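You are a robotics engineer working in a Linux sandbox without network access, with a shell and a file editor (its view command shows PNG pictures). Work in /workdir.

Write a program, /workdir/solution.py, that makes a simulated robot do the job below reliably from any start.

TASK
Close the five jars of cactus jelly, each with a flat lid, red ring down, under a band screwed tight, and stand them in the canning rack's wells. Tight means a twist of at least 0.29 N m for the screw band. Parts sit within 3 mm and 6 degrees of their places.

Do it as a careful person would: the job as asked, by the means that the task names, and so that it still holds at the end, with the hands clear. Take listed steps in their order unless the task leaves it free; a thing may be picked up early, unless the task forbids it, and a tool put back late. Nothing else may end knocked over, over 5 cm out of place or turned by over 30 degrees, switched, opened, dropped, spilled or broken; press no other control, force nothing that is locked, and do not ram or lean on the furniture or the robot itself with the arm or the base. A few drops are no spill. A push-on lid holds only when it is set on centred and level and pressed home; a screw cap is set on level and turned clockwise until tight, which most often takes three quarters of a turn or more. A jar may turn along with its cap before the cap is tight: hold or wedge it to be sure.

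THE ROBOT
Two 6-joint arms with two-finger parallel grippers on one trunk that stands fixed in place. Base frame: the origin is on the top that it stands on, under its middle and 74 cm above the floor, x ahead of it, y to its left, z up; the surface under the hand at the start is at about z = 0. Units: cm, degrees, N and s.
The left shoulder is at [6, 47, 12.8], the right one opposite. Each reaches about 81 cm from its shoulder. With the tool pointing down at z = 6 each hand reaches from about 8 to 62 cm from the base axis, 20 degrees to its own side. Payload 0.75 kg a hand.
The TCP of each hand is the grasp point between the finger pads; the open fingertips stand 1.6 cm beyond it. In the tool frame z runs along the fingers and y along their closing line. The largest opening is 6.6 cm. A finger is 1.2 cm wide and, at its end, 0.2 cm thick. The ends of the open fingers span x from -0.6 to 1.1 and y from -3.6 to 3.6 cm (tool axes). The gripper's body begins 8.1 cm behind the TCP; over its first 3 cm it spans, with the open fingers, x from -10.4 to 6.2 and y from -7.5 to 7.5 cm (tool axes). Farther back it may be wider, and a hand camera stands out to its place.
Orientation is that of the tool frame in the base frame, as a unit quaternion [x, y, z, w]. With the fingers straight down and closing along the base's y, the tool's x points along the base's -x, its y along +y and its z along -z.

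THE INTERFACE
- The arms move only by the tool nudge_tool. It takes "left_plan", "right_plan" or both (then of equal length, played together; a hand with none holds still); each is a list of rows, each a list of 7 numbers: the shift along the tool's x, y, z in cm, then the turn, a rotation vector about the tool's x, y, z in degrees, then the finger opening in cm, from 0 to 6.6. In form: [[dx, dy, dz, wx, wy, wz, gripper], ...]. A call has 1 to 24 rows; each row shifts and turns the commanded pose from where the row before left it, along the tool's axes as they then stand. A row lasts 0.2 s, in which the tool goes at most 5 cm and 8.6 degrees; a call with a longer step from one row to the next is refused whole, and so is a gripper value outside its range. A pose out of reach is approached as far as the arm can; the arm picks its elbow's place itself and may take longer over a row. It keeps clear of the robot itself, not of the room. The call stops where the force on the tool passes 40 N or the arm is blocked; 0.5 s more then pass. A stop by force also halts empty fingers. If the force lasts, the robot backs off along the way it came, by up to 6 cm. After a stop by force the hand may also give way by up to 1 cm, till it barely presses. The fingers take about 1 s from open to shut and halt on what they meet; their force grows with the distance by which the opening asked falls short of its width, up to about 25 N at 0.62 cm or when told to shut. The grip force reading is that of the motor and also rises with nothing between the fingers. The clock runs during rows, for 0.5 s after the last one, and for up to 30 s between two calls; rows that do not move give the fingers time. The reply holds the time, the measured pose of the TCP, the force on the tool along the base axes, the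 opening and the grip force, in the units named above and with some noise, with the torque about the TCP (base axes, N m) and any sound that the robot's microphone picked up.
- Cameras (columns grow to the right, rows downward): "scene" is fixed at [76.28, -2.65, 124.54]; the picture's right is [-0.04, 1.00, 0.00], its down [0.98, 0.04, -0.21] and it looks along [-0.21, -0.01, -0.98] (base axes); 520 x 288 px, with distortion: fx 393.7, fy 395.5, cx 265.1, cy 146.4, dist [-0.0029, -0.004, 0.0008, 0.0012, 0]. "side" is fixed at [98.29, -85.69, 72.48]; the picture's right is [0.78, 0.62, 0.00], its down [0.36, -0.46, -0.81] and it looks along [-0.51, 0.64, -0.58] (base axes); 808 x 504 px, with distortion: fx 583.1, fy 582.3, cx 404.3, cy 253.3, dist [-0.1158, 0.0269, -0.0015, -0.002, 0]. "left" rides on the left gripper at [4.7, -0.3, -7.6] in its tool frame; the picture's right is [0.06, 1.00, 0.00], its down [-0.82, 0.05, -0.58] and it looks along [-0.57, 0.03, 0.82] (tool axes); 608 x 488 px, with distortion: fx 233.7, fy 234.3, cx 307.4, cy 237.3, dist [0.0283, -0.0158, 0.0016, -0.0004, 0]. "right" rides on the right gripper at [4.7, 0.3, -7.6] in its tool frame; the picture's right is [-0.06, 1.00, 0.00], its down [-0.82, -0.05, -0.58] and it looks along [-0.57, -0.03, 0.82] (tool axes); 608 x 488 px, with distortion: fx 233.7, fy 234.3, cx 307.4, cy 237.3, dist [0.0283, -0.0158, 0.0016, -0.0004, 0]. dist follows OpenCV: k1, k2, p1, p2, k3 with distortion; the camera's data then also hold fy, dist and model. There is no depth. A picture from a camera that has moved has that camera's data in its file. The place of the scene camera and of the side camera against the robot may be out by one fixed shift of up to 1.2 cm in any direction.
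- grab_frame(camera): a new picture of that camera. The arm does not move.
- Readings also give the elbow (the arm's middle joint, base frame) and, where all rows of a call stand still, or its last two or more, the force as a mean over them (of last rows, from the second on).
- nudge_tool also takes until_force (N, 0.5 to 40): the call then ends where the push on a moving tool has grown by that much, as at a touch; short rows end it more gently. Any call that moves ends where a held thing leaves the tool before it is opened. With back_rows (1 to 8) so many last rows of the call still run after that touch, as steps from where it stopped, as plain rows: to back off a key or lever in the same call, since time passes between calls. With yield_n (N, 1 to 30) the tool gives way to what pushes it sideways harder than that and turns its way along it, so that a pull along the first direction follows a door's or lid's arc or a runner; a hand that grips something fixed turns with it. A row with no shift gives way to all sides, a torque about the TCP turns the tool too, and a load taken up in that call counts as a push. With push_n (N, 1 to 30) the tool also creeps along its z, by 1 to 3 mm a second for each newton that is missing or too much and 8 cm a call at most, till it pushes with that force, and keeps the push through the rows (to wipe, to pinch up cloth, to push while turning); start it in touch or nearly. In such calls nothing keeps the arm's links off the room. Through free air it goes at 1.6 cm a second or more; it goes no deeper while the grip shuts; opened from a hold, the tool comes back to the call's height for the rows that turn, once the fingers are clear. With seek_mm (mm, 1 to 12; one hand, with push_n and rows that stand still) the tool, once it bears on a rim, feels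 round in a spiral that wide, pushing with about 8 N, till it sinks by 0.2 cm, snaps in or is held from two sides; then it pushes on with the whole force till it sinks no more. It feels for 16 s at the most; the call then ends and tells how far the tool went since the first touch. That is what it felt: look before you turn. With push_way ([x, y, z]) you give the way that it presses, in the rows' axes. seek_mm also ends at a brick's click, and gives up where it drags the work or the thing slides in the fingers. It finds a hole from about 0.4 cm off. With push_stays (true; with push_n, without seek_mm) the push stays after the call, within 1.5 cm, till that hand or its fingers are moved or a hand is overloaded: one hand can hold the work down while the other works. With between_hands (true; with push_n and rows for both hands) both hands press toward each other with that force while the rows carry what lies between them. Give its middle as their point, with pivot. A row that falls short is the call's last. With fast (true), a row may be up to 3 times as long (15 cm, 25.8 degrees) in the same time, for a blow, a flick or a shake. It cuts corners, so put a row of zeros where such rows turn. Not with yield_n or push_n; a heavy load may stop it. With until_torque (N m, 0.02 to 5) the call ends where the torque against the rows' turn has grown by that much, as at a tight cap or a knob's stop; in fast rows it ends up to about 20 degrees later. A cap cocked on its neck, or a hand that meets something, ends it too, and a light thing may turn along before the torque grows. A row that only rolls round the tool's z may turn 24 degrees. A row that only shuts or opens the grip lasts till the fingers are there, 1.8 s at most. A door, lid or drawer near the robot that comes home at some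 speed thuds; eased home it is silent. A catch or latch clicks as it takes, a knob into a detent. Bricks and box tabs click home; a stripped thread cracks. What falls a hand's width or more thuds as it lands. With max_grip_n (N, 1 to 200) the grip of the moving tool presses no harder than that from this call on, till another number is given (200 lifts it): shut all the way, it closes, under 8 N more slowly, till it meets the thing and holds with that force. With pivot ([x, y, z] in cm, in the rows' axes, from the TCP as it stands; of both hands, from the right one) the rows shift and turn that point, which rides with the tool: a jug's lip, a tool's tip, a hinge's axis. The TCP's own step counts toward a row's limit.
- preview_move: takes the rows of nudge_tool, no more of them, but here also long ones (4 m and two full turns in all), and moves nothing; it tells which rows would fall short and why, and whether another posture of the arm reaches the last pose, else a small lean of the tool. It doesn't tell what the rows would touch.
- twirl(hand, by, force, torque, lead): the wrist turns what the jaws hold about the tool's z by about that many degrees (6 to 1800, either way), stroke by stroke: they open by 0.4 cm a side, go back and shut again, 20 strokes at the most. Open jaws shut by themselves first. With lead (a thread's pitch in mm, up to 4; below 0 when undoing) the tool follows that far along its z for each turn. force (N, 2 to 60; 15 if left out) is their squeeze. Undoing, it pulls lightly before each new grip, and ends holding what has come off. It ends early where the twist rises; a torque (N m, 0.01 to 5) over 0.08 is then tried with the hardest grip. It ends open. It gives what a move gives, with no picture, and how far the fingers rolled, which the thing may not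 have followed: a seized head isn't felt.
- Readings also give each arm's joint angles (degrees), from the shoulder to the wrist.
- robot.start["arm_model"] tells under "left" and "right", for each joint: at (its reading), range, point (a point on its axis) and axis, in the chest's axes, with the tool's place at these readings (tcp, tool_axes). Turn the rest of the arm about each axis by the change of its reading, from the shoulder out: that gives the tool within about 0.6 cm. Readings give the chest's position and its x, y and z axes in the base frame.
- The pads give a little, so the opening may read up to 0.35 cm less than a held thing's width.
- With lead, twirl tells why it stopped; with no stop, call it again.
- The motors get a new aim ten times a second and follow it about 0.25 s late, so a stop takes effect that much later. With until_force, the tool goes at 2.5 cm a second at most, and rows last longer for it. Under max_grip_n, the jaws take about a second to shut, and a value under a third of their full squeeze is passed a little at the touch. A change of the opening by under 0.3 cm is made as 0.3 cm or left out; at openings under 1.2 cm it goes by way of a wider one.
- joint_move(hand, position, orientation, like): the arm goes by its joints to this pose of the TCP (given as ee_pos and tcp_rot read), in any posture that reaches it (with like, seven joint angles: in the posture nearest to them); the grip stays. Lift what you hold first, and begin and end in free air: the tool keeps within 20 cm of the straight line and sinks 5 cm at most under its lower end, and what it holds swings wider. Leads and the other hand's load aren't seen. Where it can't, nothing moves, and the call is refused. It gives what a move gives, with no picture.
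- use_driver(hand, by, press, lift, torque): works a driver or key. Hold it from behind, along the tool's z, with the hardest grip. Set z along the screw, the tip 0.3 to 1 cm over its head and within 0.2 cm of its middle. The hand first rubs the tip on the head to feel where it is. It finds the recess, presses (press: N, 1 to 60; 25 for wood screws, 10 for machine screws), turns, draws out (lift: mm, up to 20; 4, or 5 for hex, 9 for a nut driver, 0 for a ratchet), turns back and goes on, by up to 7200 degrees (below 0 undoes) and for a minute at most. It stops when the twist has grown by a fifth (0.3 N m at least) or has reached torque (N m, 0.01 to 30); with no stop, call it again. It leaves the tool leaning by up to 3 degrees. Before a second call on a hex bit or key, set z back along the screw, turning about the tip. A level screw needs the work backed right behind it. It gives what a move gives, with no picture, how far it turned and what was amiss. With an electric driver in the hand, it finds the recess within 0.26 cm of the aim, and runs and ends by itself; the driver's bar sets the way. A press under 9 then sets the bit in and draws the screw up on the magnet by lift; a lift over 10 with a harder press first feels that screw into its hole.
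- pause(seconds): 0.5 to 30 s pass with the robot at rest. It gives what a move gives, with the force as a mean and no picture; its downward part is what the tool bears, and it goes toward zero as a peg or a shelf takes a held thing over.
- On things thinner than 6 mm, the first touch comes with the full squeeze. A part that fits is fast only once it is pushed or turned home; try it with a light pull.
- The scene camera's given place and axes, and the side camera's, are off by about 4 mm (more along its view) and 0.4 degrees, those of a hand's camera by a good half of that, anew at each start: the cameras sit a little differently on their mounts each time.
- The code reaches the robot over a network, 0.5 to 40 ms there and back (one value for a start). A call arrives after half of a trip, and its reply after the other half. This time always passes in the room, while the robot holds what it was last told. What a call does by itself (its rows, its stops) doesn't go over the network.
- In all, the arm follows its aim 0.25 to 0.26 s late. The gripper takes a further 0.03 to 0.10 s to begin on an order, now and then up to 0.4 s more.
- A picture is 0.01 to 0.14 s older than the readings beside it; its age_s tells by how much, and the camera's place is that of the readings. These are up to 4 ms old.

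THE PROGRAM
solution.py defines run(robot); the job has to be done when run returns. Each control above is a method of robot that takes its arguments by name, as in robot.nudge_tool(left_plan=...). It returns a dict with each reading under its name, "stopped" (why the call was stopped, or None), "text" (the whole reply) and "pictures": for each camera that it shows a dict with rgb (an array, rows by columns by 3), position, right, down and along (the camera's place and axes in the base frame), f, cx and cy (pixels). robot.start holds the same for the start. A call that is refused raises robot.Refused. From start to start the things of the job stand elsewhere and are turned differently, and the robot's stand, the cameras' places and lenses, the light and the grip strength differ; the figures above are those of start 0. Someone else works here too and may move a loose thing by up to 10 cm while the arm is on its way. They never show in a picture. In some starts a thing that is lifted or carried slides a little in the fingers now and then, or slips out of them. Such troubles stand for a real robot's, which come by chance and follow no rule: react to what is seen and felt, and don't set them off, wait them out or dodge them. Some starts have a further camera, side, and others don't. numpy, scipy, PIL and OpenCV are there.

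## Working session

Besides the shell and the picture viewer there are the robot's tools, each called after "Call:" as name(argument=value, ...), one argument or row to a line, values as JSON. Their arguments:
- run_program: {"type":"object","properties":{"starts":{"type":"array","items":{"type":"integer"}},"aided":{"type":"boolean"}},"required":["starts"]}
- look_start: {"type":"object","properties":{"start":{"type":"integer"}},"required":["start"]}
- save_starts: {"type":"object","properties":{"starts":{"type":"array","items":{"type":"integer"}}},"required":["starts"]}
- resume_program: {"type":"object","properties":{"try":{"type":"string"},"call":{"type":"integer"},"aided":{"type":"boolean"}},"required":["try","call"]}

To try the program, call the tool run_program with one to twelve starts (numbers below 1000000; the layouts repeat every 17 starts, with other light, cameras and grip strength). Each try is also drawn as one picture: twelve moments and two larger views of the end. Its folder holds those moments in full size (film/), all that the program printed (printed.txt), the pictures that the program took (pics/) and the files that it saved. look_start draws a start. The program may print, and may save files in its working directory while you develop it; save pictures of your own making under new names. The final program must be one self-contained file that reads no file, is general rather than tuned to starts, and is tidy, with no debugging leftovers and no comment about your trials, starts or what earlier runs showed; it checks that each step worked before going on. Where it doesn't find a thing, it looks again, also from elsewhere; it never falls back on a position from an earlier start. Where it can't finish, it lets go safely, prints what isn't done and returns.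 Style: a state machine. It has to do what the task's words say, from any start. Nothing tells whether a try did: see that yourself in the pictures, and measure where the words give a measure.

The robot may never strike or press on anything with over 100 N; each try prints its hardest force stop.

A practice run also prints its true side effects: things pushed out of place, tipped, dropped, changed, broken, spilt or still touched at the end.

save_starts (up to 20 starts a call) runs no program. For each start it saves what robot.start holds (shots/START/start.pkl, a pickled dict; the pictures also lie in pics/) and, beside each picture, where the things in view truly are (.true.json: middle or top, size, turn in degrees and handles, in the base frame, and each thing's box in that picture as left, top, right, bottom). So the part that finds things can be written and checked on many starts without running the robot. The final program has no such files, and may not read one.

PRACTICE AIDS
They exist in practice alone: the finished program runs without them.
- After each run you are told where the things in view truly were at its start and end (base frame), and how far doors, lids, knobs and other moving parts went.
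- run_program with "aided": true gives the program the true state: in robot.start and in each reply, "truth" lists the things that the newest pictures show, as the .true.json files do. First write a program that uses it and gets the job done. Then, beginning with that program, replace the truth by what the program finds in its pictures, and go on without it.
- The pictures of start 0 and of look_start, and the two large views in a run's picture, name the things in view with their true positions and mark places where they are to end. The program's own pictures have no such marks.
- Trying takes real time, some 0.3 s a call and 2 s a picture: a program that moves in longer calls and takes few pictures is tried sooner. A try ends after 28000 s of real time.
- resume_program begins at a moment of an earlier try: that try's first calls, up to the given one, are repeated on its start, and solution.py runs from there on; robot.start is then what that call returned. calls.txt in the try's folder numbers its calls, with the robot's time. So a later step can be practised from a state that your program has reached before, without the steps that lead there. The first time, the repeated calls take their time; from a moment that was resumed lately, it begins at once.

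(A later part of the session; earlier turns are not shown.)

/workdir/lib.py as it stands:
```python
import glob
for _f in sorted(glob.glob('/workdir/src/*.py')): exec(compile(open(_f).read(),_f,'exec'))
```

```bash
cd /workdir && cat src/b_vision.py
```

```text
# ---------------------------------------------------------------- pictures

GREY, RED, GOLD = range(3)
ALL, NEAR, FAR = 0, 1, -1

# Circular edges of each part, from the middle of its top:
# radius, height, rounding, the side of the part that shows it, channel, sign of the outward step.
EDGES = {
    "lid": [(3.36, -0.03, 0.0, ALL, GREY, 0), (2.86, 0.0, 0.0, ALL, GREY, 0), (2.57, -0.08, 0.0, ALL, GREY, 0),
            (1.22, -0.08, 0.0, ALL, GREY, 0), (0.97, -0.06, 0.0, ALL, GREY, 0)],
    "band": [(2.81, 0.0, 0.0, ALL, GREY, 0), (2.80, -0.05, 0.0, NEAR, GOLD, 1),
             (3.29, -0.17, 0.30, FAR, GOLD, -1), (3.53, -1.42, 0.10, NEAR, GOLD, -1)],
    "jar": [(2.82, 0.0, 0.0, NEAR, RED, -1), (2.83, -0.70, 0.0, FAR, RED, -1),
            (3.20, -0.54, 0.0, NEAR, GREY, 0), (3.20, 0.0, 0.0, FAR, GREY, 0)],
}

# A finger in the tool frame, y counted outward from its pad.
TIP_Z, TIP_FRONT, TIP_BACK, TIP_THICK = 1.56, -0.09, 0.88, 0.21
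FRONT_EDGE, BACK_EDGE = np.array([-1.09, 0.30, -3.0]), np.array([0.30, 0.64, -1.5])


class Shot:
    """A picture and the pose of its camera."""

    def __init__(self, picture):
        self.image = np.asarray(picture["rgb"], np.float32)
        self.origin = np.array(picture["position"], float)
        u, _, v = np.linalg.svd(np.array([picture["right"], picture["down"], picture["along"]], float))
        self.axes = u @ v
        self.focal = np.array([picture["f"], picture.get("fy", picture["f"])], float)
        self.middle = np.array([picture["cx"], picture["cy"]], float)
        self.dist = np.array(picture.get("dist", [0.0] * 5), float)
        self.clear = np.zeros(self.image.shape[:2], np.uint8)
        self.clear[3:-3, 3:-3] = 1
        self.slope_cache = {}

    def move(self, shift, rotation):
        self.origin = rotation @ self.origin + shift
        self.axes = self.axes @ rotation.T

    def project(self, points):
        q = (np.asarray(points, float) - self.origin) @ self.axes.T
        depth = np.maximum(q[..., 2], 0.05)
        x, y = q[..., 0] / depth, q[..., 1] / depth
        r = np.minimum(x * x + y * y, 3.0)
        k1, k2, p1, p2, k3 = self.dist
        gain = 1 + r * (k1 + r * (k2 + r * k3))
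        bent = [x * gain + 2 * p1 * x * y + p2 * (r + 2 * x * x), y * gain + p1 * (r + 2 * y * y) + 2 * p2 * x * y]
        return np.stack(bent, -1) * self.focal + self.middle

    def ray(self, pixels):
        lens = np.array([[self.focal[0], 0, self.middle[0]], [0, self.focal[1], self.middle[1]], [0, 0, 1]])
        q = cv2.undistortPoints(np.asarray(pixels, float).reshape(-1, 1, 2), lens, self.dist).reshape(-1, 2)
        return unit(np.c_[q, np.ones(len(q))] @ self.axes)

    def depth(self, point):
        return float((point - self.origin) @ self.axes[2])

    @staticmethod
    def pick(layer, pixels, mode=cv2.INTER_LINEAR):
        grid = np.asarray(pixels, np.float32)
        grid = grid if grid.ndim == 3 else grid.reshape(-1, 1, 2)
        return cv2.remap(layer, grid, None, mode).reshape(np.shape(pixels)[:-1] + layer.shape[2:])

    def shows(self, pixels):
        return self.pick(self.clear, pixels, cv2.INTER_NEAREST) > 0

    def colours(self, points):
        pixels = self.project(points)
        return self.pick(self.image, pixels)[self.shows(pixels)]

    def slopes(self, channel, blur):
        """The channel's gradient, along columns and along rows."""
        if (channel, blur) not in self.slope_cache:
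            image = cv2.GaussianBlur(self.image, (0, 0), blur)
            r, g, b = np.moveaxis(image, 2, 0)
            if channel == GREY:
                layer = np.dstack([90 * np.log((r + g + b) / 3 + 50), 260 * (r - b) / (r + b + 60)])
            elif channel == RED:
                layer = 150 * (r - g) / (r + g + 30)
            else:
                layer = 200 * ((r + g) / 2 - b) / ((r + g) / 2 + b + 40)
            gain = max(1.0, blur) / 8
            self.slope_cache[channel, blur] = [cv2.Sobel(layer, -1, i, 1 - i) * gain for i in (1, 0)]
        return self.slope_cache[channel, blur]

    def edge_strength(self, pixels, outward, channel, sign, blur):
        """How sharply the channel steps across an edge at these pixels (points by samples)."""
        gx, gy = (self.pick(layer, pixels) for layer in self.slopes(channel, blur))
        nx, ny = outward[:, None, 0].astype(np.float32), outward[:, None, 1].astype(np.float32)
        if channel == GREY:
            nx, ny = nx[..., None], ny[..., None]
        across, along = gx * nx + gy * ny, gx * ny - gy * nx
        if channel == GREY:
            return np.linalg.norm(across, axis=-1) - 0.7 * np.linalg.norm(along, axis=-1)
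        return sign * across - 0.7 * np.abs(along)

    def hide(self, points, margin=0):
        """Marks the outline of these points as not to be read."""
        hull = cv2.convexHull(np.clip(self.project(points), -4000, 4000).astype(np.int32))
        cv2.fillConvexPoly(self.clear, hull, 0)
        if margin:
            cv2.polylines(self.clear, [hull], True, 0, 2 * margin)

    def hide_fingers(self, position, axes, opening):
        front, back = np.array([TIP_FRONT, 0, TIP_Z]), np.array([TIP_BACK, 0, TIP_Z])
        outer = back + [0, TIP_THICK, 0]
        blade = [front, back, outer, front + 2.4 * FRONT_EDGE, outer + 3.2 * BACK_EDGE, [-2.0, 3.0, -5.6]]
        root = list(itertools.product((-2.0, 2.35), (0.75, 4.4), (-3.3, -6.5)))
        for part, side in itertools.product((blade, root), (1, -1)):
            self.hide(position + ((np.array(part) + [0, opening / 2, 0]) * [1, side, 1]) @ axes.T, 4)
        palm = np.array(list(itertools.product((-8.0, -1.5), (-6.0, 6.0), (-6.3, -7.5))))
        self.hide(position + palm @ axes.T)


def best_along(strength, steps):
    """For each row of samples, where its peak lies, and how high it is."""
    rows = np.arange(len(strength))
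    i = np.clip(strength.argmax(1), 1, len(steps) - 2)
    before, peak, after = strength[rows, i - 1], strength[rows, i], strength[rows, i + 1]
    bend = np.minimum(before - 2 * peak + after, -1e-6)
    where = steps[i] + np.clip(0.5 * (before - after) / bend, -1, 1) * (steps[1] - steps[0])
    return where, np.where((peak >= before) & (peak >= after), peak, 0.0)


def finger_edges(opening):
    """Points on the fingers' outline as the hand camera sees it, and the way it runs there."""
    front, back = np.array([TIP_FRONT, opening / 2, TIP_Z]), np.array([TIP_BACK, opening / 2, TIP_Z])
    long, short = np.linspace(0.12, 1, 10)[:, None], np.linspace(0.2, 0.8, 6)[:, None]
    points = np.vstack([back + [0, TIP_THICK, 0] + long * BACK_EDGE, back + short * (front - back),
                        front + long * FRONT_EDGE])
    ways = np.vstack([0 * long + BACK_EDGE, 0 * short + back - front, 0 * long - FRONT_EDGE])
    return np.vstack([points, points * [1, -1, 1]]), np.vstack([ways, ways * [-1, 1, -1]])


def camera_error(shot, opening, guess):
    """How far a hand camera truly sits from its given place, told by the fingers. The shot is in tool axes."""
    points, ways = finger_edges(opening)
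    light = cv2.GaussianBlur(np.log(shot.image.mean(2) + 30), (0, 0), 0.7)
    shift = np.array(guess, float)
    for span in (14, 9, 5, 3, 2):
        pixels = shot.project(points - shift)
        along = unit(shot.project(points - shift + 0.01 * ways) - pixels)
        outward = np.c_[along[:, 1], -along[:, 0]]
        steps = np.arange(-span, span + 0.1, 0.5)
        line = pixels[:, None] + steps[:, None] * outward[:, None]
        rise = shot.pick(light, line + 0.5 * outward[:, None]) - shot.pick(light, line - 0.5 * outward[:, None])
        where, height = best_along(np.sign(rise.sum()) * rise, steps)
        found, good = pixels + where[:, None] * outward, height > 0.05

        def misfit(x):
            return np.r_[np.sum((shot.project(points - x) - found) * outward, 1)[good], x]

        shift = least_squares(misfit, shift, loss="cauchy", f_scale=span / 4).x
    return shift, float(np.sum(np.abs(misfit(shift)[:-3]) < 0.8) / len(points))


class Sighting:
    """A round part as fitted in one picture: the middle of its top, its axis, and how well it fits."""

    def __init__(self, centre, normal, quality=0.0, shown=0.0):
        self.centre, self.normal, self.quality, self.shown = centre, normal, quality, shown


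def edge_points(shot, edge, centre, normal, count):
    radius, height, rounding, side = edge[:4]
    out = spokes(normal, count)
    along = cross(normal, out)
    points = centre + height * normal + radius * out
    sight = unit(shot.origin - points)
    if rounding:
        points = points + rounding * unit(cross(along, sight)) * np.sign(sight @ normal)[:, None]
    facing = np.sum(out * sight, 1)
    return points, along, np.ones(count, bool) if side == ALL else side * facing > 0


def edge_pixels(shot, edge, centre, normal, count):
    points, along, facing = edge_points(shot, edge, centre, normal, count)
    pixels = shot.project(points)
    way = unit(shot.project(points + 0.01 * along) - pixels)
    outward = np.c_[way[:, 1], -way[:, 0]]
    return points, pixels, outward * np.sign(np.sum(outward * (pixels - pixels.mean(0)))), facing


def slide_search(shot, edges, centre, normal, reach, deep):
    """Slides the part's edges over the picture, by up to reach cm across and deep cm in depth."""
    depth = shot.depth(centre)
    span = max(2.0, reach * shot.focal[0] / depth)
    step = max(1.0, span / 14)
    blur = 0.8 if step < 1.3 else 1.4 if step < 2.4 else 2.2
    grid = np.arange(-span, span + 0.01, step)
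    shifts = np.array([s for s in itertools.product(grid, grid) if np.hypot(*s) <= span + 0.01], np.float32)
    growth = max(edge[0] for edge in edges) * shot.focal[0] / depth * deep / depth
    pivot, best = shot.project(centre), (-1.0, None, None)
    drawn = [edge_pixels(shot, edge, centre, normal, int(14 * edge[0]) + 4) for edge in edges]
    for scale in 1 + np.linspace(-1, 1, 2 * int(np.ceil(growth / step)) + 1) * deep / depth:
        total, count, whole = 0.0, 0.0, 0
        for edge, (_, pixels, outward, facing) in zip(edges, drawn):
            if facing.any():
                at = (pivot + (pixels[facing] - pivot) * scale).astype(np.float32)[:, None] + shifts
                strength = np.maximum(shot.edge_strength(at, outward[facing], *edge[4:], blur), 0)
                shown = shot.shows(at)
                total = total + np.sum(shown * strength / (strength + 4), 0)
                count, whole = count + shown.sum(0), whole + facing.sum()
        score = total / (count + 0.25 * whole + 1e-6)
        if score.max() > best[0]:
            best = (score.max(), shifts[score.argmax()], scale)
    ray = shot.ray(pivot + best[1])[0]
    return shot.origin + ray * depth / best[2] / (ray @ shot.axes[2])


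def find_edges(shot, edges, centre, normal, span):
    """Points of the part's edges in view: place, outward way in the picture, the real edge's offset, its strength."""
    steps, found, whole = np.arange(-span - 0.5, span + 0.6, 0.5), [], 0
    for edge in edges:
        points, pixels, outward, facing = edge_pixels(shot, edge, centre, normal, int(26 * edge[0]) + 4)
        strength = shot.edge_strength(pixels[:, None] + steps[:, None] * outward[:, None], outward, *edge[4:], 0.8)
        found.append(np.column_stack([points, outward, *best_along(strength, steps)])[facing & shot.shows(pixels)])
        whole += facing.sum()
    shot.edge_ids = np.concatenate([[i] * len(f) for i, f in enumerate(found)])  # DEV
    found = np.vstack(found)
    return found[:, :3], found[:, 3:5], found[:, 5], found[:, 6], len(found) / whole


def locate(shot, kind, centre, normal=UP, reach=1.0, deep=0.5, lean=3.0):
    """Fits a part near a guess; reach, deep (cm) and lean (degrees) tell how far off the guess may be."""
    edges, centre, normal = EDGES[kind], np.array(centre, float), unit(np.array(normal, float))
    if shot.depth(centre) < 4:
        return Sighting(centre, normal)
    guess, sight, tips, slack = centre, unit(centre - shot.origin), spokes(normal, 4)[:2], max(deep, 0.05)
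    while reach > 0.12:
        centre = slide_search(shot, edges, centre, normal, reach, deep)
        reach, deep = reach / 4, deep / 2
    prior = np.vstack([np.r_[0.4 * sight / slack, 0, 0], np.eye(5)[3:] * 1.5 / lean, np.eye(5)[:3] * 0.3])
    for span in (2.5, 2.5, 2.0, 1.5, 1.5):
        points, outward, offset, strength, shown = find_edges(shot, edges, centre, normal, span)
        if np.sum(strength > 1.2) < 15:
            return Sighting(centre, normal, 0.0, shown)
        pixels = shot.project(points)
        moves = np.sum((shot.project(points + 0.01 * np.eye(3)[:, None]) - pixels) * outward, 2).T / 0.01
        rows = np.c_[moves, -((points - centre) @ tips.T) * (moves @ normal)[:, None] * RADIAN]
        drift = np.r_[prior[:3] @ np.r_[guess - centre, -(tips @ normal) / RADIAN], 0, 0, 0]
        sure, x = np.where(strength > 1.2, np.abs(strength) / (np.abs(strength) + 3), 0), np.zeros(5)
        for scale in np.array([4, 2, 1, 1, 1]) * span / 4:
            weighted = rows.T * sure / (1 + ((rows @ x - offset) / scale) ** 2)
            x = np.linalg.solve(weighted @ rows + prior.T @ prior, weighted @ offset + prior.T @ drift)
        centre, normal = centre + x[:3], unit(normal + RADIAN * x[3:] @ tips)
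    return Sighting(centre, normal, np.mean((sure > 0) & (np.abs(rows @ x - offset) < 0.7)), shown)


def draw(shot, kind, seen, canvas, zoom=1, corner=(0, 0), colour=(0, 255, 0)):  # DEV
    for edge in EDGES[kind]:  # DEV
        _, pixels, _, facing = edge_pixels(shot, edge, seen.centre, seen.normal, 40)  # DEV
        for p in ((pixels - corner + 0.5) * zoom - 0.5)[facing & shot.shows(pixels)]:  # DEV
            cv2.circle(canvas, (int(p[0] * 16), int(p[1] * 16)), 12, colour, -1, 8, 4)  # DEV


def ground_plan(shot, height, reach, scale=5):
    """The picture laid out on a level plane round the camera's foot: the plane's points and their pixels."""
    steps = np.arange(-reach, reach, 1 / scale)
    x, y = np.meshgrid(steps + shot.origin[0], steps + shot.origin[1], indexing="ij")
    points = np.dstack([x, y, np.full_like(x, height)])
    pixels = shot.project(points)
    pixels[unit(points - shot.origin) @ shot.axes[2] < 0.52] = -10
    return points, pixels


def round_things(shot, height, reach, most=14):
    """Where rings about as wide as a jar's mouth show, if they lie at this height."""
    points, pixels = ground_plan(shot, height, reach)
    shown = cv2.erode(shot.shows(pixels).astype(np.float32), np.ones((3, 3)))
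    r, g, b = np.moveaxis(cv2.GaussianBlur(shot.pick(shot.image, pixels), (0, 0), 0.7), 2, 0)
    tensor = 0
    for layer in (90 * np.log((r + g + b) / 3 + 50), 260 * (r - b) / (r + b + 60), 150 * (r - g) / (r + g + 30)):
        tensor = tensor + (cv2.Sobel(layer, -1, 1, 0) + 1j * cv2.Sobel(layer, -1, 0, 1)) ** 2 / 64
    tensor = shown * tensor / (np.abs(tensor) + 9)
    steps = np.arange(-22, 23) / 5
    offset = steps + 1j * steps[:, None]
    ring = np.exp(-((np.abs(offset) - 3.1) / 0.6) ** 2).astype(np.float32)
    radial = (ring * np.exp(2j * np.angle(offset))).astype(np.complex64)
    score = sum(cv2.filter2D(np.ascontiguousarray(part(tensor), np.float32), -1, part(radial).copy()) for part in (np.real, np.imag))
    score = score / (0.7 * cv2.filter2D(shown, -1, ring) + 0.3 * ring.sum())
    peaks = (score == cv2.dilate(score, np.ones((21, 21)))) & (score > 0.2)
    order = np.argsort(-score[peaks])[:most]
    return points[peaks][order], score[peaks][order]


def colour_shares(shot, centre, normal, radii):
    """The shares of red, gold and grey on circles round a point."""
    colours = shot.colours(centre + np.multiply.outer(radii, spokes(normal, 36)).reshape(-1, 3))
    if len(colours) < 10:
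        return 0.0, 0.0, 0.0
    r, g, b = colours.T + 4
    red = (g < 0.55 * r) & (b > 0.75 * g)
    gold = (b < 0.56 * g) & (g > 0.6 * r)
    grey = np.minimum(b, g) > 0.72 * r
    return red.mean(), gold.mean(), grey.mean()
```

```bash
cd /workdir && cat src/c_arm.py src/d_find.py
```

```text
# ---------------------------------------------------------------- the arms

OPEN = 6.6
JOINTS = [0, 1, 3, 4, 5, 6]
BACKLASH = np.array([0.25, 0.65, 0.45, 0.1, 0.1, 0.33])
# How far off the readings may be: joint zeros (degrees), the arm's foot, the tool's place (cm) and its turn.
ERROR_SPREAD = np.array([0.01, 1.0, 1.0, 3.0, 3.0, 3.0, 0.01, 0.01, 0.5, 0.3, 0.3, 0.3, 0.4, 0.4, 0.4])


class Trouble(Exception):
    """A step did not work as it should."""


class Link:
    """The robot and its newest readings."""

    def __init__(self, robot):
        self.robot, self.reading = robot, robot.start
        self.count = 0  # DEV
        self.truth = robot.start.get("truth")  # DEV

    def call(self, name, **arguments):
        self.count += 1  # DEV
        try:
            reply = getattr(self.robot, name)(**arguments)
        except self.robot.Refused as refusal:
            raise Trouble(f"the robot refused a call ({refusal})") from refusal
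        if "left_ee_pos" in reply:
            self.reading = reply
        self.truth = reply.get("truth") or self.truth  # DEV
        return reply


class Linkage:
    """An arm's kinematics, and the errors of its readings as far as its camera has shown them."""

    def __init__(self, start, hand):
        model, chest, origin = start["arm_model"][hand], np.array(start["chest axes"]).T, start["chest position"]
        self.zero, self.limits = np.array(model["at"])[JOINTS], np.array(model["range"])[JOINTS]
        self.points = np.array(model["point"])[JOINTS] @ chest.T + origin
        self.axes = unit(np.array(model["axis"])[JOINTS] @ chest.T)
        u, _, v = np.linalg.svd(chest @ np.array(model["tool_axes"]).T)
        self.tool = chest @ model["tcp"] + origin, u @ v
        self.error = np.zeros(len(ERROR_SPREAD))
        self.sightings = []

    def chain(self, q):
        """The tool's pose as it is read at these angles, and each joint's place and axis."""
        rotation, shift, points, axes = np.eye(3), np.zeros(3), [], []
        for point, axis, angle in zip(self.points, self.axes, q - self.zero):
            points.append(rotation @ point + shift)
            axes.append(rotation @ axis)
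            joint = turn(axis, angle)
            rotation, shift = rotation @ joint, shift + rotation @ (point - joint @ point)
        return rotation @ self.tool[0] + shift, rotation @ self.tool[1], np.array(points), np.array(axes)

    def true_chain(self, q):
        p, r, points, axes = self.chain(q + self.error[:6])
        foot, shift, twist = self.error[6:].reshape(3, 3)
        return p + foot + r @ shift, r @ to_matrix(twist), points + foot, axes

    @staticmethod
    def jacobian(point, points, axes):
        return np.vstack([cross(axes, point - points).T * RADIAN, axes.T])

    def angles(self, reading, hand):
        """The joint angles, refined by the finer readings of the tool and the elbow."""
        rough = np.array(reading[hand + "_joint angles"])[JOINTS]
        p, r, points, axes = self.chain(rough)
        elbow = self.jacobian(points[2], points, axes)[:3] * [1, 1, 0, 0, 0, 0]
        seen = Rotation.from_quat(reading[hand + "_tcp_rot"]).as_matrix()
        misfit = np.r_[reading[hand + "_ee_pos"] - p, to_vector(seen @ r.T), reading[hand + "_elbow"] - points[2]]
        weight = 1 / np.repeat([0.01, 0.04, 0.015, 0.04, 0.04], 3)
        rows = np.vstack([self.jacobian(p, points, axes), elbow, np.eye(6)]) * weight[:, None]
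        return rough + np.linalg.lstsq(rows, np.r_[misfit, np.zeros(6)] * weight, rcond=None)[0]

    def solve(self, p, r, q, point=np.zeros(3)):
        """Angles near q for a true pose, and the miss. With a straight wrist it may turn round the tool's point."""
        q, goal = np.array(q, float), p + r @ point
        weight = np.array([50, 50, 50, 5, 5, 0.5])
        for _ in range(40):
            at, axes_now, points, axes = self.true_chain(q)
            at = at + axes_now @ point
            misfit = np.r_[goal - at, to_vector(r @ axes_now.T)]
            calm = np.eye(6)[3] * max(np.cos(q[4] * RADIAN), 0) ** 16 / 6
            rows = np.vstack([self.jacobian(at, points, axes) * weight[:, None], calm, 0.02 * np.eye(6)])
            step = np.linalg.lstsq(rows, np.r_[misfit * weight, -calm @ q, np.zeros(6)], rcond=None)[0]
            q = np.clip(q + step / max(1, np.abs(step).max() / 15), *(self.limits + [3, -3]).T)
            if np.abs(step).max() < 0.005:
                break
        return q, size(misfit * [1, 1, 1, 0.1, 0.1, 0.02])

    def calibrate(self):
        """Finds the errors under which all sightings of each part agree, with level tops at their usual heights."""
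        heights = dict(sighting[1:3] for sighting in self.sightings)
        keys, count, places = list(heights), len(self.error), {}
        for slack in (10.0, 4.0, 2.0, 2.0, 2.0):
            chains = {q: self.true_chain(np.array(q)) for q in {sighting[0] for sighting in self.sightings}}
            basis, rows, misfits = np.eye(count + 3 * len(keys)), [], []
            for q, key, _, eye, centre, normal in self.sightings:
                p, r, points, axes = chains[q]
                at, up, sight, column = p + r @ centre, r @ normal, r @ (centre - eye), count + 3 * keys.index(key)
                row, weight = np.zeros((5, len(basis))), np.eye(5) / 0.05
                row[:3, :count] = np.c_[self.jacobian(at, points, axes)[:3], np.eye(3), r, cross(r.T, at - p).T * RADIAN]
                row[3:, :count] = np.c_[cross(axes, up).T, np.zeros((3, 6)), cross(r.T, up).T][:2] * RADIAN
                row[:3, column:column + 3] = -np.eye(3)
                far = max(size(sight), 15)
                weight[:3, :3] = np.vstack([spokes(unit(sight), 4)[:2] / (0.0025 * far), unit(sight) / (0.0007 * far ** 2)])
                rows.append(weight @ row)
                misfits.append(weight @ np.r_[places.setdefault(key, at) - at, -up[:2]])
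            rows = np.vstack([*rows, basis[count + 2::3] / 0.1])
            misfits = np.concatenate([*misfits, [(heights[key] - places[key][2]) / 0.1 for key in keys]])
            weighted, prior = rows.T / (1 + (misfits / slack) ** 2), basis[:count] / ERROR_SPREAD[:, None]
            step = np.linalg.solve(weighted @ rows + prior.T @ prior, weighted @ misfits - prior.T @ (self.error / ERROR_SPREAD))
            self.error = self.error + step[:count]
            places = {key: places[key] + shift for key, shift in zip(keys, step[count:].reshape(-1, 3))}
        self.fitness = np.median(np.abs(misfits[:5 * len(self.sightings)].reshape(-1, 5)), 0)  # DEV
        return places


class Arm:
    """Moves one hand by true poses, making up for the joints' friction, and takes its pictures."""

    def __init__(self, link, hand, start):
        self.link, self.hand, self.model = link, hand, Linkage(start, hand)
        self.shoulder, self.opening = self.model.points[1], OPEN
        self.known, self.camera_errors = (None, None), []
        self.restart()
        p, r = self.model.chain(self.model.angles(start, hand))[:2]
        mounted = Shot(start["pictures"][hand])
        mounted.move(-r.T @ p, r.T)
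        self.mount = mounted.origin, mounted.axes

    def read(self, name):
        return np.array(self.link.reading[f"{self.hand}_{name}"])

    @property
    def q(self):
        if self.known[0] is not self.link.reading:
            self.known = self.link.reading, self.model.angles(self.link.reading, self.hand)
        return self.known[1]

    @property
    def pose(self):
        return self.model.true_chain(self.q)[:2]

    @property
    def width(self):
        return float(self.read("gripper_width"))

    def restart(self):
        """After a stop the robot's command is where the tool stands."""
        self.command, self.bias, self.aim = self.model.chain(self.q)[:2], np.zeros(6), self.pose

    def facing(self, p):
        return bearing(np.asarray(p) - self.shoulder)

    def play(self, rows, **options):
        """Runs rows; tells whether they all ran."""
        for first in range(0, len(rows), 24):
            plan = [[float(v) for v in row] for row in rows[first:first + 24]]
            reply = self.link.call("nudge_tool", **{self.hand + "_plan": plan}, **options)
            if reply["stopped"] or any("reach" in name or "short" in name for name in reply):
                print("  !", self.link.count, reply["stopped"], {k: v for k, v in reply.items() if "reach" in k or "short" in k})  # DEV
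                self.restart()
                return False
        return True

    def send(self, commands, **options):
        """Commands one set of joint angles after the other."""
        rows = []
        for command in commands:
            (p0, r0), (p, r) = self.command, self.model.chain(command)[:2]
            spin = to_vector(r0.T @ r)
            n = int(max(1, np.ceil(size(p - p0) / 4.9), np.ceil(size(spin) / 8.5)))
            rows += [[*((r0 @ to_matrix(spin * i / n)).T @ (p - p0) / n), *(spin / n), self.opening] for i in range(n)]
            self.command = p, r
        return self.play(rows, **options)

    def track(self, path, learn=True, **options):
        """Follows joint angles; each joint is led by its backlash, in the way that it is moving."""
        path = np.vstack([self.q, path])
        ways = np.clip(np.diff(path, axis=0) * (len(path) - 1) / 0.06, -1, 1)
        commands = path + self.bias + BACKLASH * np.vstack([ways[0], ways])
        if not self.send(commands[int(len(ways) == 1):], **options):
            return False
        if learn:
            miss = path[-1] - self.q
            self.bias = np.clip(self.bias + (abs(ways[-1]) > 0.9) * np.where(abs(miss) > 0.25, 0.8, 0.5) * miss, -2.5, 2.5)
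        return True

    def line(self, p, r, start=None, step=3.0, spin_step=7.0, point=np.zeros(3)):
        """Joint angles that take the tool's point along a straight line; None if out of reach."""
        q = self.q if start is None else start
        p0, r0 = self.model.true_chain(q)[:2]
        spin, first, last = to_vector(r0.T @ r), p0 + r0 @ point, p + r @ point
        n, path = int(max(1, np.ceil(size(last - first) / step), np.ceil(size(spin) / spin_step))), []
        for share in np.arange(1, n + 1) / n:
            axes = r0 @ to_matrix(spin * share)
            q, miss = self.model.solve(first + share * (last - first) - axes @ point, axes, q, point)
            if miss > (0.3 if share == 1 else 2.0):
                return None
            path.append(q)
        return path

    def go(self, p, r=None, exact=None, step=3.0, spin_step=7.0, point=np.zeros(3), **options):
        """Moves in a straight line, and to within exact cm if that is given; tells whether nothing stopped it."""
        p, r = np.array(p, float), self.aim[1] if r is None else r
        path = self.line(p, r, None, step, spin_step, point)
        if path is None:
            raise Trouble(f"the {self.hand} hand does not reach {p.round()}")
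        done = self.track(path, **options)
        self.aim = p, r
        return done and (exact is None or self.settle(exact, point))

    def shift(self, by, **options):
        return self.go(self.aim[0] + by, **options)

    def settle(self, exact, point=np.zeros(3), tries=5):
        """Trims the pose with as few joints as will do, since each joint that moves lands a little off."""
        weight = 1 / np.repeat([0.03, 0.4], 3)
        for _ in range(tries):
            p, r, points, axes = self.model.true_chain(self.q)
            goal_p, goal_r = self.model.true_chain(self.model.solve(*self.aim, self.q, point)[0])[:2]
            misfit = np.r_[goal_p + goal_r @ point - p - r @ point, to_vector(goal_r @ r.T)]
            if size(misfit[:3]) < exact and size(misfit[3:]) < 1:
                break
            choices = []
            for base, shoulder, elbow, roll in itertools.product((0, 1), repeat=4):
                rows = self.model.jacobian(p + r @ point, points, axes) * weight[:, None] * [base, shoulder, elbow, 1, 1, roll]
                step = np.linalg.solve(rows.T @ rows + 0.3 * np.eye(6), rows.T @ (misfit * weight))
                cost = size(rows @ step - misfit * weight) ** 2 + size(0.08 * rows) ** 2 + 0.3 * step @ step
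                choices.append((cost, step))
            if not self.track([self.q + min(choices, key=lambda choice: choice[0])[1]]):
                return False
        return True

    def fingers(self, opening, **options):
        self.opening = float(np.clip(opening, 0, OPEN))
        self.play([[0, 0, 0, 0, 0, 0, self.opening]], **options)
        return self.width

    def look(self, study_fingers=False):
        """A picture of the hand camera, placed in the true frame."""
        shot = Shot(self.link.call("grab_frame", camera=self.hand)["pictures"][self.hand])
        r = shot.axes.T @ self.mount[1]
        p, (at, axes_now, points, axes) = shot.origin - r @ self.mount[0], self.model.chain(self.q)
        rows, drift = self.model.jacobian(at, points, axes), np.r_[p - at, to_vector(r @ axes_now.T)]
        shot.q = self.q + np.linalg.solve(rows.T @ rows + 0.01 * np.eye(6), rows.T @ drift)
        shot.origin, shot.axes = self.mount
        if study_fingers:
            self.camera_errors.append(camera_error(shot, self.width, np.zeros(3)))
        best = sorted(self.camera_errors, key=lambda error: -error[1])[:5]
        shot.origin = shot.origin + (np.median([error[0] for error in best], 0) if best else 0)
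        shot.hide_fingers(np.zeros(3), np.eye(3), self.width)
        shot.tool = np.zeros(3), np.eye(3)
        self.place(shot)
        return shot

    def place(self, shot):
        """Puts a shot where the newest calibration has it."""
        (p0, r0), (p, r) = shot.tool, self.model.true_chain(shot.q)[:2]
        shot.move(p - r @ r0.T @ p0, r @ r0.T)
        shot.tool = p, r

    def note(self, shot, key, height, seen):
        p, r = shot.tool
        self.model.sightings.append((tuple(shot.q), key, height, (shot.origin - p) @ r, (seen.centre - p) @ r, seen.normal @ r))


# ---------------------------------------------------------------- finding the parts

USUAL_TOP = {"lid": 2.58, "band": 2.65, "jar": 10.6}


def kind_by_colour(shot, centre, normal=UP):
    red, _, grey = colour_shares(shot, centre, normal, [0.6, 1.4, 2.1])
    _, gold_rim, grey_rim = colour_shares(shot, centre, normal, [3.0, 3.2, 3.4])
    if gold_rim > 0.35:
        return "band"
    if red > 0.15:
        return "jar"
    return "lid" if min(grey, grey_rim) > 0.5 else None


def parts_in(shot, kinds, rough=False):
    """The parts of these kinds that a picture shows: (kind, sighting). Rough, while the camera's tilt is unknown."""
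    found = []
    for centre, score in zip(*round_things(shot, USUAL_TOP[kinds[0]], 36)):
        kind, distance = kind_by_colour(shot, centre), size(centre - shot.origin)
        if score > 0.45 and kind in kinds:
            deep = 0.1 * distance if rough else 1.2
            seen = locate(shot, kind, centre, UP, 1.0, deep, 8.0)
            if seen.quality > 0.35 and seen.shown > 0.4:
                found.append((kind, seen))
    return found


def on_plane(shot, point, height):
    """Where the line of sight through a point meets a level plane."""
    way = point - shot.origin
    return shot.origin + way * (height - shot.origin[2]) / way[2]


def adjust(arm, shots, kinds, label):
    """Calibrates an arm by pictures of the parts as they lie; gives each part's kind and place."""
    earlier, places = list(arm.model.sightings), {}
    for rough in (True, False):
        arm.model.sightings = list(earlier)
        for shot in shots:
            arm.place(shot)
            for kind, seen in parts_in(shot, kinds, rough):
                at = on_plane(shot, seen.centre, USUAL_TOP[kind])
                near = [key for key in places if key[:2] == (label, kind) and apart(places[key], at) < 4.5]
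                key = near[0] if near else (label, kind, shot.q.tobytes(), at.tobytes())
                if seen.shown > 0.6 and size(at - shot.origin) < (33 if rough else 38):
                    arm.note(shot, key, USUAL_TOP[kind], seen)
            if rough and arm.model.sightings:
                places = arm.model.calibrate()
    return arm.model.calibrate() if arm.model.sightings else {}
```

```bash
cd /workdir && cat exp.py off.py mont.py; cat solution.py
```

```text
from lib import *
import pickle,time
np.set_printoptions(precision=2,suppress=True,linewidth=170)
NAME={'flat lid':'lid','screw band':'band','jelly jar':'jar'}
def truth0(s):
    import glob,json
    T={}
    for f in glob.glob(f'/workdir/shots/{s%17}/pics/*.true.json'):
        for t in json.load(open(f))['things']: T[(t['name'],tuple(t['centre']))]=t
    return list(T.values())
class Lab:
    def __init__(s,robot,T=None,saved=False):
        s.link=Link(robot); st=robot.start
        if 'arm_model' not in st or saved:
            st,cal=pickle.load(open('/workdir/w/lab.pkl','rb'))
            s.link.call('pause',seconds=.5)
        else: cal=None
        s.st=st
        s.L=Arm(s.link,'left',st); s.R=Arm(s.link,'right',st); s.T=T or s.link.truth
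        if cal:
            for a in (s.L,s.R):
                a.model.error,a.model.sightings,a.camera_errors,a.opening=cal[a.hand]; a.restart()
                if a.width<6.55 and a.read('finger_force')>3: a.opening=max(0,a.width-.62)
                elif a.width<6.55: a.opening=a.width
    def save(s):
        pickle.dump((s.st,{a.hand:(a.model.error,a.model.sightings,a.camera_errors,6.6) for a in (s.L,s.R)}),open('/workdir/w/lab.pkl','wb'))
    def survey(s,a,poses,kinds):
        shots=[]
        for x,y,z,dist,pitch,roll,yaw in poses:
            c=np.array([x,y,z],float); r=attitude(a.facing(c)+yaw,pitch,roll); p=c-r@[4.7-.14*dist,0,.99*dist-7.6]
            if a.line(p,r) is None: print('no reach',c,p); continue
            a.go(p,r,step=4.5,spin_step=8); shots.append(a.look(True))
        pickle.dump([(x.q,x.image.astype(np.uint8),x.clear,x.origin,x.axes,x.tool,x.focal,x.middle,x.dist) for x in shots],open('shots_%s.pkl'%a.hand,'wb'))
        P=adjust(a,shots,kinds,0); print(a.hand,len(a.model.sightings),a.model.error,a.model.fitness); return P
    def left_survey(s): return s.survey(s.L,[(40,25,2,28,0,0,0),(42,40,2,26,0,60,0),(48,35,2,24,0,130,0),(48,30,2,24,10,60,0),(56,32,2,26,25,0,0),(48,30,2,24,15,-60,0),(45,35,2,24,0,-130,0),(42,30,2,22,20,-60,40),(45,28,2,22,25,0,-30)],('lid','band'))
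    def right_survey(s): return s.survey(s.R,[(42,-36,10,26,5,0,0),(45,-42,10,24,5,-60,0),(48,-40,10,22,5,-130,0),(50,-36,10,24,15,-60,0),(56,-38,10,26,35,0,0),(50,-36,10,24,15,60,0),(46,-40,10,22,5,130,0),(48,-38,10,22,25,50,-30),(48,-38,10,22,30,0,30)],('jar',))
    def show(s,a,tag=''):
        p,r=a.pose; l=s.link.reading
        print(s.link.count,tag,a.hand[0],'p',p,'z',r[:,2],'F',a.read('contact_force'),'T',a.read('ft_torque'),'w',a.width,a.read('finger_force'),[(k,v) for k,v in l.items() if 'sound' in k or 'hear' in k] or '')
    def near(s,kind,p,fresh=False):
        if fresh: s.link.call('grab_frame',camera='side' if 'side' in s.st['pictures'] else 'scene')
        return min([t for t in s.link.truth if NAME.get(t['name'],t['name'])==kind],key=lambda t:size(np.array(t['centre'][:len(p)])-p))
    def tell(s,kind,p,fresh=False):
        t=s.near(kind,p,fresh); print('     T',kind,t['centre'],'yaw',t['yaw'],'tilt',t['tilt'],{k:v for k,v in t.items() if k not in('name','centre','yaw','tilt','size','foot_top_z','box')} or ''); return t
    def see(s,a,kind,c,n=UP,**k):
        sh=a.look(); o=locate(sh,kind,c,n,**k); p,r=sh.tool; s.shot=sh
        print(s.link.count,'see',kind,o.centre,o.normal,'q %.2f %.2f'%(o.quality,o.shown),'in tool',(o.centre-p)@r); return o
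CORNER=np.array([TIP_FRONT,0,TIP_Z])
def put(a,pt,c,r,**k):
    "tool point pt to world c"
    return a.go(np.array(c,float)-r@pt,r,point=np.array(pt,float),**k)
def view(a,c,r,dist):
    return put(a,[4.7-.14*dist,0,.99*dist-7.6],c,r,step=4.5)
def side(b,name='side'): b.link.call('grab_frame',camera=name)
def ring(c,n,r,h=0): return c+h*n+r*spokes(n,24)
def in_tool(sh,o): p,r=sh.tool; return (o.centre-p)@r,o.normal@r
def pinch_band(b,a,c,pitch=15,side_=1,depth=.55):
    yaw=a.facing(c); r=attitude(yaw,pitch)
    put(a,CORNER,at_height(c,7),r); o=b.see(a,'band',c,reach=2.5); c=o.centre
    tip=np.array([.4,0,TIP_Z]); g=c-side_*3.25*r[:,1]-(depth-.5*np.sin(pitch*RADIAN))*UP
    a.opening=2.6; put(a,tip,g+1.5*UP,r,exact=.1); put(a,tip,g,r,step=.7,exact=.08); o=b.see(a,'band',c,reach=.6)
    a.fingers(0); b.show(a,'pinched'); a.shift(3*UP,step=1); o=b.see(a,'band',c+3*UP,reach=1,lean=10); return in_tool(b.shot,o)
def level(r,n): return swing(r@n,UP)@r
def carry_jar(b,a,c,to,pitch=40,h=6):
    yaw=a.facing(c); r=attitude(yaw,pitch); f=heading(yaw)
    view(a,c,attitude(yaw,25),17); c=b.see(a,'jar',c,reach=2).centre
    g=c-(9.6-h)*UP-.82*f
    put(a,CORNER,g-3*f+5*UP,r); put(a,CORNER,g-1.2*f,r,exact=.08); put(a,CORNER,g+.15*f,r,step=.4)
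    a.fingers(5.7); b.show(a,'jar closed'); put(a,CORNER,g+12*UP,r,step=2)
    yaw=a.facing(to); f=heading(yaw); g2=to-(9.6-h)*UP-.82*f
    mid=np.array([44,-10,g[2]+12]); put(a,CORNER,mid,attitude(a.facing(mid),pitch+10)@turn(EY,10)); r=attitude(yaw,pitch)
    put(a,CORNER,g2+5*UP,r); put(a,CORNER,g2+.8*UP,r,exact=.1); put(a,CORNER,g2-.1*UP,r,step=.3); b.show(a,'jar down'); a.fingers(6.6); a.shift(-2*f,step=1); b.tell('jar',to[:2],True); a.shift(-2*f+10*UP)
def take_lid(b,a,c,pitch=20,off=.85):
    yaw=a.facing(c); r=attitude(yaw,pitch); f=heading(yaw)
    put(a,CORNER,at_height(c,6)-off*f,r); c=b.see(a,'lid',c,reach=2.5).centre
    g=c-off*f-.55*UP
    put(a,CORNER,g-.8*f+.2*UP,r,step=1.5); put(a,CORNER,g,r,exact=.06); b.see(a,'lid',c,reach=.6)
    a.fingers(5.9); b.show(a,'lid closed'); a.shift(3*UP,step=1); o=b.see(a,'lid',c+3*UP,reach=1,lean=10); return in_tool(b.shot,o)
from exp import *
import glob
def load_shots(run,hand):
    out=[]
    for q,im,clear,o,ax,tool,f,m,d in pickle.load(open(glob.glob(f'/workdir/runs/{run}*')[0]+f'/shots_{hand}.pkl','rb')):
        s=Shot.__new__(Shot); s.q,s.image,s.clear,s.origin,s.axes,s.tool,s.focal,s.middle,s.dist=q,im.astype(np.float32),clear,o,ax,tool,f,m,d; s.slope_cache={}; out.append(s)
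    return out
class FakeLink:
    def __init__(s,st): s.reading=st
def fake_arm(start,hand):
    st=pickle.load(open(f'/workdir/shots/{start%17}/start.pkl','rb')); return Arm(FakeLink(st),hand,st)
def sheet(ims,cols,name='w/a.png'):
    H=max(i.shape[0] for i in ims);W=max(i.shape[1] for i in ims); out=np.zeros((H*((len(ims)+cols-1)//cols),W*cols,3),np.uint8)
    for k,i in enumerate(ims): out[k//cols*H:k//cols*H+i.shape[0],k%cols*W:k%cols*W+i.shape[1]]=i
    cv2.imwrite('/workdir/'+name,out[:,:,::-1])
import sys,glob,cv2,numpy as np
# mont.py run cols scale [crop=x0,y0,x1,y1] names...
run=sorted(glob.glob('/workdir/runs/%s*'%sys.argv[1]))[-1]; cols=int(sys.argv[2]); sc=float(sys.argv[3]); names=sys.argv[4:]
crop=None
if names and names[0].startswith('crop='): crop=list(map(int,names[0][5:].split(','))); names=names[1:]
fs=[]
for n in names or ['']:
    fs+=[f for f in sorted(glob.glob(run+'/pics/*%s*.png'%n)) if n or '/000_' not in f]
ims=[]
for f in fs:
    im=cv2.imread(f)
    if crop: im=im[crop[1]:crop[3],crop[0]:crop[2]]
    im=cv2.resize(im,None,fx=sc,fy=sc,interpolation=cv2.INTER_CUBIC if sc>1 else cv2.INTER_AREA)
    cv2.putText(im,f.split('/')[-1][:-4],(3,14),0,0.5,(0,255,0),1); ims.append(im)
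H=max(i.shape[0] for i in ims);W=max(i.shape[1] for i in ims)
out=np.zeros((H*((len(ims)+cols-1)//cols),W*cols,3),np.uint8)
for k,i in enumerate(ims): out[k//cols*H:k//cols*H+i.shape[0],k%cols*W:k%cols*W+i.shape[1]]=i
cv2.imwrite('/workdir/w/a.png',out); print(len(ims),out.shape)
import sys; sys.path.insert(0,'/workdir')
from exp import *
def run(robot):
    b=Lab(robot,saved=True); a=b.R; a.go([30,-36,24],attitude(20)); c=np.array([35.25,-35.4,10.6])
    for pitch,h,off in ((45,5,1.),(45,5,1.15),(45,5,1.3),(45,5,1.45),(30,4,1.2),(30,4,1.4),(65,6,1.15),(65,6,1.35)):
        yaw=a.facing(c); r=attitude(yaw,pitch); f=heading(yaw)
        view(a,c,attitude(yaw,25),17); o=locate(a.look(),'jar',c,reach=3); c=o.centre
        if o.quality<.5: break
        g=lambda fw,h:c+(h-9.6)*UP+fw*f
        put(a,CORNER,g(-3.8,11),r); put(a,CORNER,g(-2,h),r); put(a,CORNER,g(-off,h),r,step=.4,exact=.05)
        w=2*np.sqrt(3.4**2-off**2); W=[a.fingers(w-.75),a.read('finger_force')]; b.link.call('pause',seconds=2); W+=[a.width]
        put(a,CORNER,g(-off,h+1.6),r,step=.5); W+=[a.width,a.read('finger_force')]; b.link.call('pause',seconds=3); W+=[a.width]; t=b.near('jar',c[:2],True)
        print(pitch,h,off,'%.2f'%w,np.array(W),t['centre'],t['tilt'],t['yaw'])
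        put(a,CORNER,g(-off,h),r,step=.5); a.fingers(6.6); a.shift(-2*f,step=1); a.shift(7*UP)
```

View /workdir/start0/pics/000_side.png

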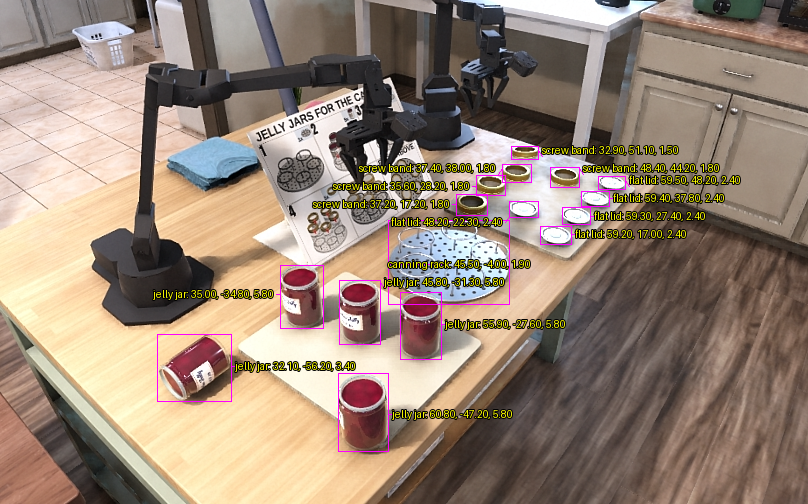

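View /workdir/start0/pics/000_scene.png

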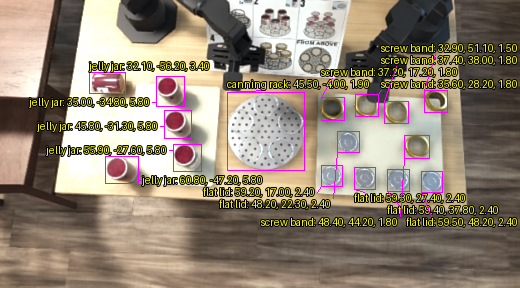

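```bash
cd /workdir && ls runs w shots/0 shots/0/pics && cat shots/0/pics/*scene.true.json | head -c 5000; cat t5.py
```

```text
runs:
002_start0
003_start0
004_start0
005_start1
005_start2
006_start1
006_start12
006_start8
007_start0
008_start2
009_start0
009_start1
010_start0
010_start1
010_start8
011_start0
012_start0
013_start0
014_start0
015_start17
015_start34
015_start51
015_start68
015_start85
016_start0
017_start0
018_start0

shots/0:
pics
start.pkl

shots/0/pics:
000_left.json
000_left.png
000_left.true.json
000_right.json
000_right.png
000_right.true.json
000_scene.json
000_scene.png
000_scene.true.json
000_side.json
000_side.png
000_side.true.json

w:
a.png
b.png
cal.pkl
calx.pkl
lab.pkl
{"time_s": 0.0, "things": [{"name": "canning rack", "centre": [45.5, -4.0, 1.9], "size": [24.8, 24.8, 3.8], "yaw": 92.0, "tilt": 0, "foot_top_z": [0.0, 3.8], "box": [227, 92, 304, 170]}, {"name": "jelly jar", "centre": [60.8, -47.2, 5.8], "size": [6.8, 6.8, 9.6], "yaw": -63.0, "tilt": 0, "foot_top_z": [1.0, 10.6], "box": [105, 156, 138, 183]}, {"name": "flat lid", "centre": [59.2, 17.0, 2.4], "size": [6.7, 6.7, 0.4], "yaw": 89.0, "tilt": 0, "foot_top_z": [2.2, 2.6], "box": [321, 165, 342, 186]}, {"name": "jelly jar", "centre": [55.9, -27.6, 5.8], "size": [6.8, 6.8, 9.6], "yaw": 163.0, "tilt": 0, "foot_top_z": [1.0, 10.6], "box": [173, 144, 201, 171]}, {"name": "flat lid", "centre": [59.3, 27.4, 2.4], "size": [6.7, 6.7, 0.4], "yaw": 89.0, "tilt": 0, "foot_top_z": [2.2, 2.6], "box": [354, 167, 375, 189]}, {"name": "jelly jar", "centre": [45.8, -31.3, 5.8], "size": [6.8, 6.8, 9.6], "yaw": 0.0, "tilt": 0, "foot_top_z": [1.0, 10.6], "box": [164, 110, 191, 138]}, {"name": "flat lid", "centre": [59.4, 37.8, 2.4], "size": [6.7, 6.7, 0.4], "yaw": 89.0, "tilt": 0, "foot_top_z": [2.2,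 2.6], "box": [387, 169, 409, 191]}, {"name": "jelly jar", "centre": [32.1, -56.2, 3.4], "size": [6.8, 6.8, 9.6], "yaw": 2.0, "tilt": 90, "foot_top_z": [-0.5, 7.3], "box": [89, 72, 125, 93]}, {"name": "flat lid", "centre": [59.5, 48.2, 2.4], "size": [6.7, 6.7, 0.4], "yaw": 89.0, "tilt": 0, "foot_top_z": [2.2, 2.6], "box": [421, 171, 442, 192]}, {"name": "jelly jar", "centre": [35.0, -34.8, 5.8], "size": [6.8, 6.8, 9.6], "yaw": -8.0, "tilt": 0, "foot_top_z": [1.0, 10.6], "box": [156, 76, 184, 106]}, {"name": "flat lid", "centre": [48.2, 22.3, 2.4], "size": [6.7, 6.7, 0.4], "yaw": 89.0, "tilt": 0, "foot_top_z": [2.2, 2.6], "box": [337, 131, 359, 152]}, {"name": "screw band", "centre": [37.2, 17.2, 1.8], "size": [7.4, 7.4, 1.6], "yaw": 89.0, "tilt": 0, "foot_top_z": [1.0, 2.7], "box": [321, 97, 344, 120]}, {"name": "screw band", "centre": [35.6, 28.2, 1.8], "size": [7.4, 7.4, 1.6], "yaw": -80.0, "tilt": 0, "foot_top_z": [1.0, 2.7], "box": [355, 94, 378, 116]}, {"name": "screw band", "centre": [37.4, 38.0, 1.8], "size": [7.4, 7.4, 1.6], "yaw": 89.0, "tilt": 0, "foot_top_z": [1.0, 2.7], "box": [384, 101, 408, 123]}, {"name": "screw band", "centre": [32.9, 51.1, 1.5], "size": [7.4, 7.4, 1.6], "yaw": 91.0, "tilt": 12, "foot_top_z": [-0.3, 3.4], "box": [424, 90, 447, 112]}, {"name": "screw band", "centre": [48.4, 44.2, 1.8], "size": [7.4, 7.4, 1.6], "yaw": 45.0, "tilt": 0, "foot_top_z": [1.0, 2.7], "box": [404, 135, 429, 158]}]}from off import *
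cal={}
for h,cam in (('left',[-.12,-.11,.3]),('right',[-.08,.02,.325])):
    S=load_shots('010_start0',h); a=fake_arm(0,h); P=adjust(a,S,('lid','band') if h=='left' else ('jar',),0)
    cal[h]=(a.model.error,a.model.sightings,[(np.array(cam),1)],6.6); print([(k[1],v.round(2)) for k,v in P.items()])
pickle.dump((pickle.load(open('shots/0/start.pkl','rb')),cal),open('w/lab.pkl','wb'))
```

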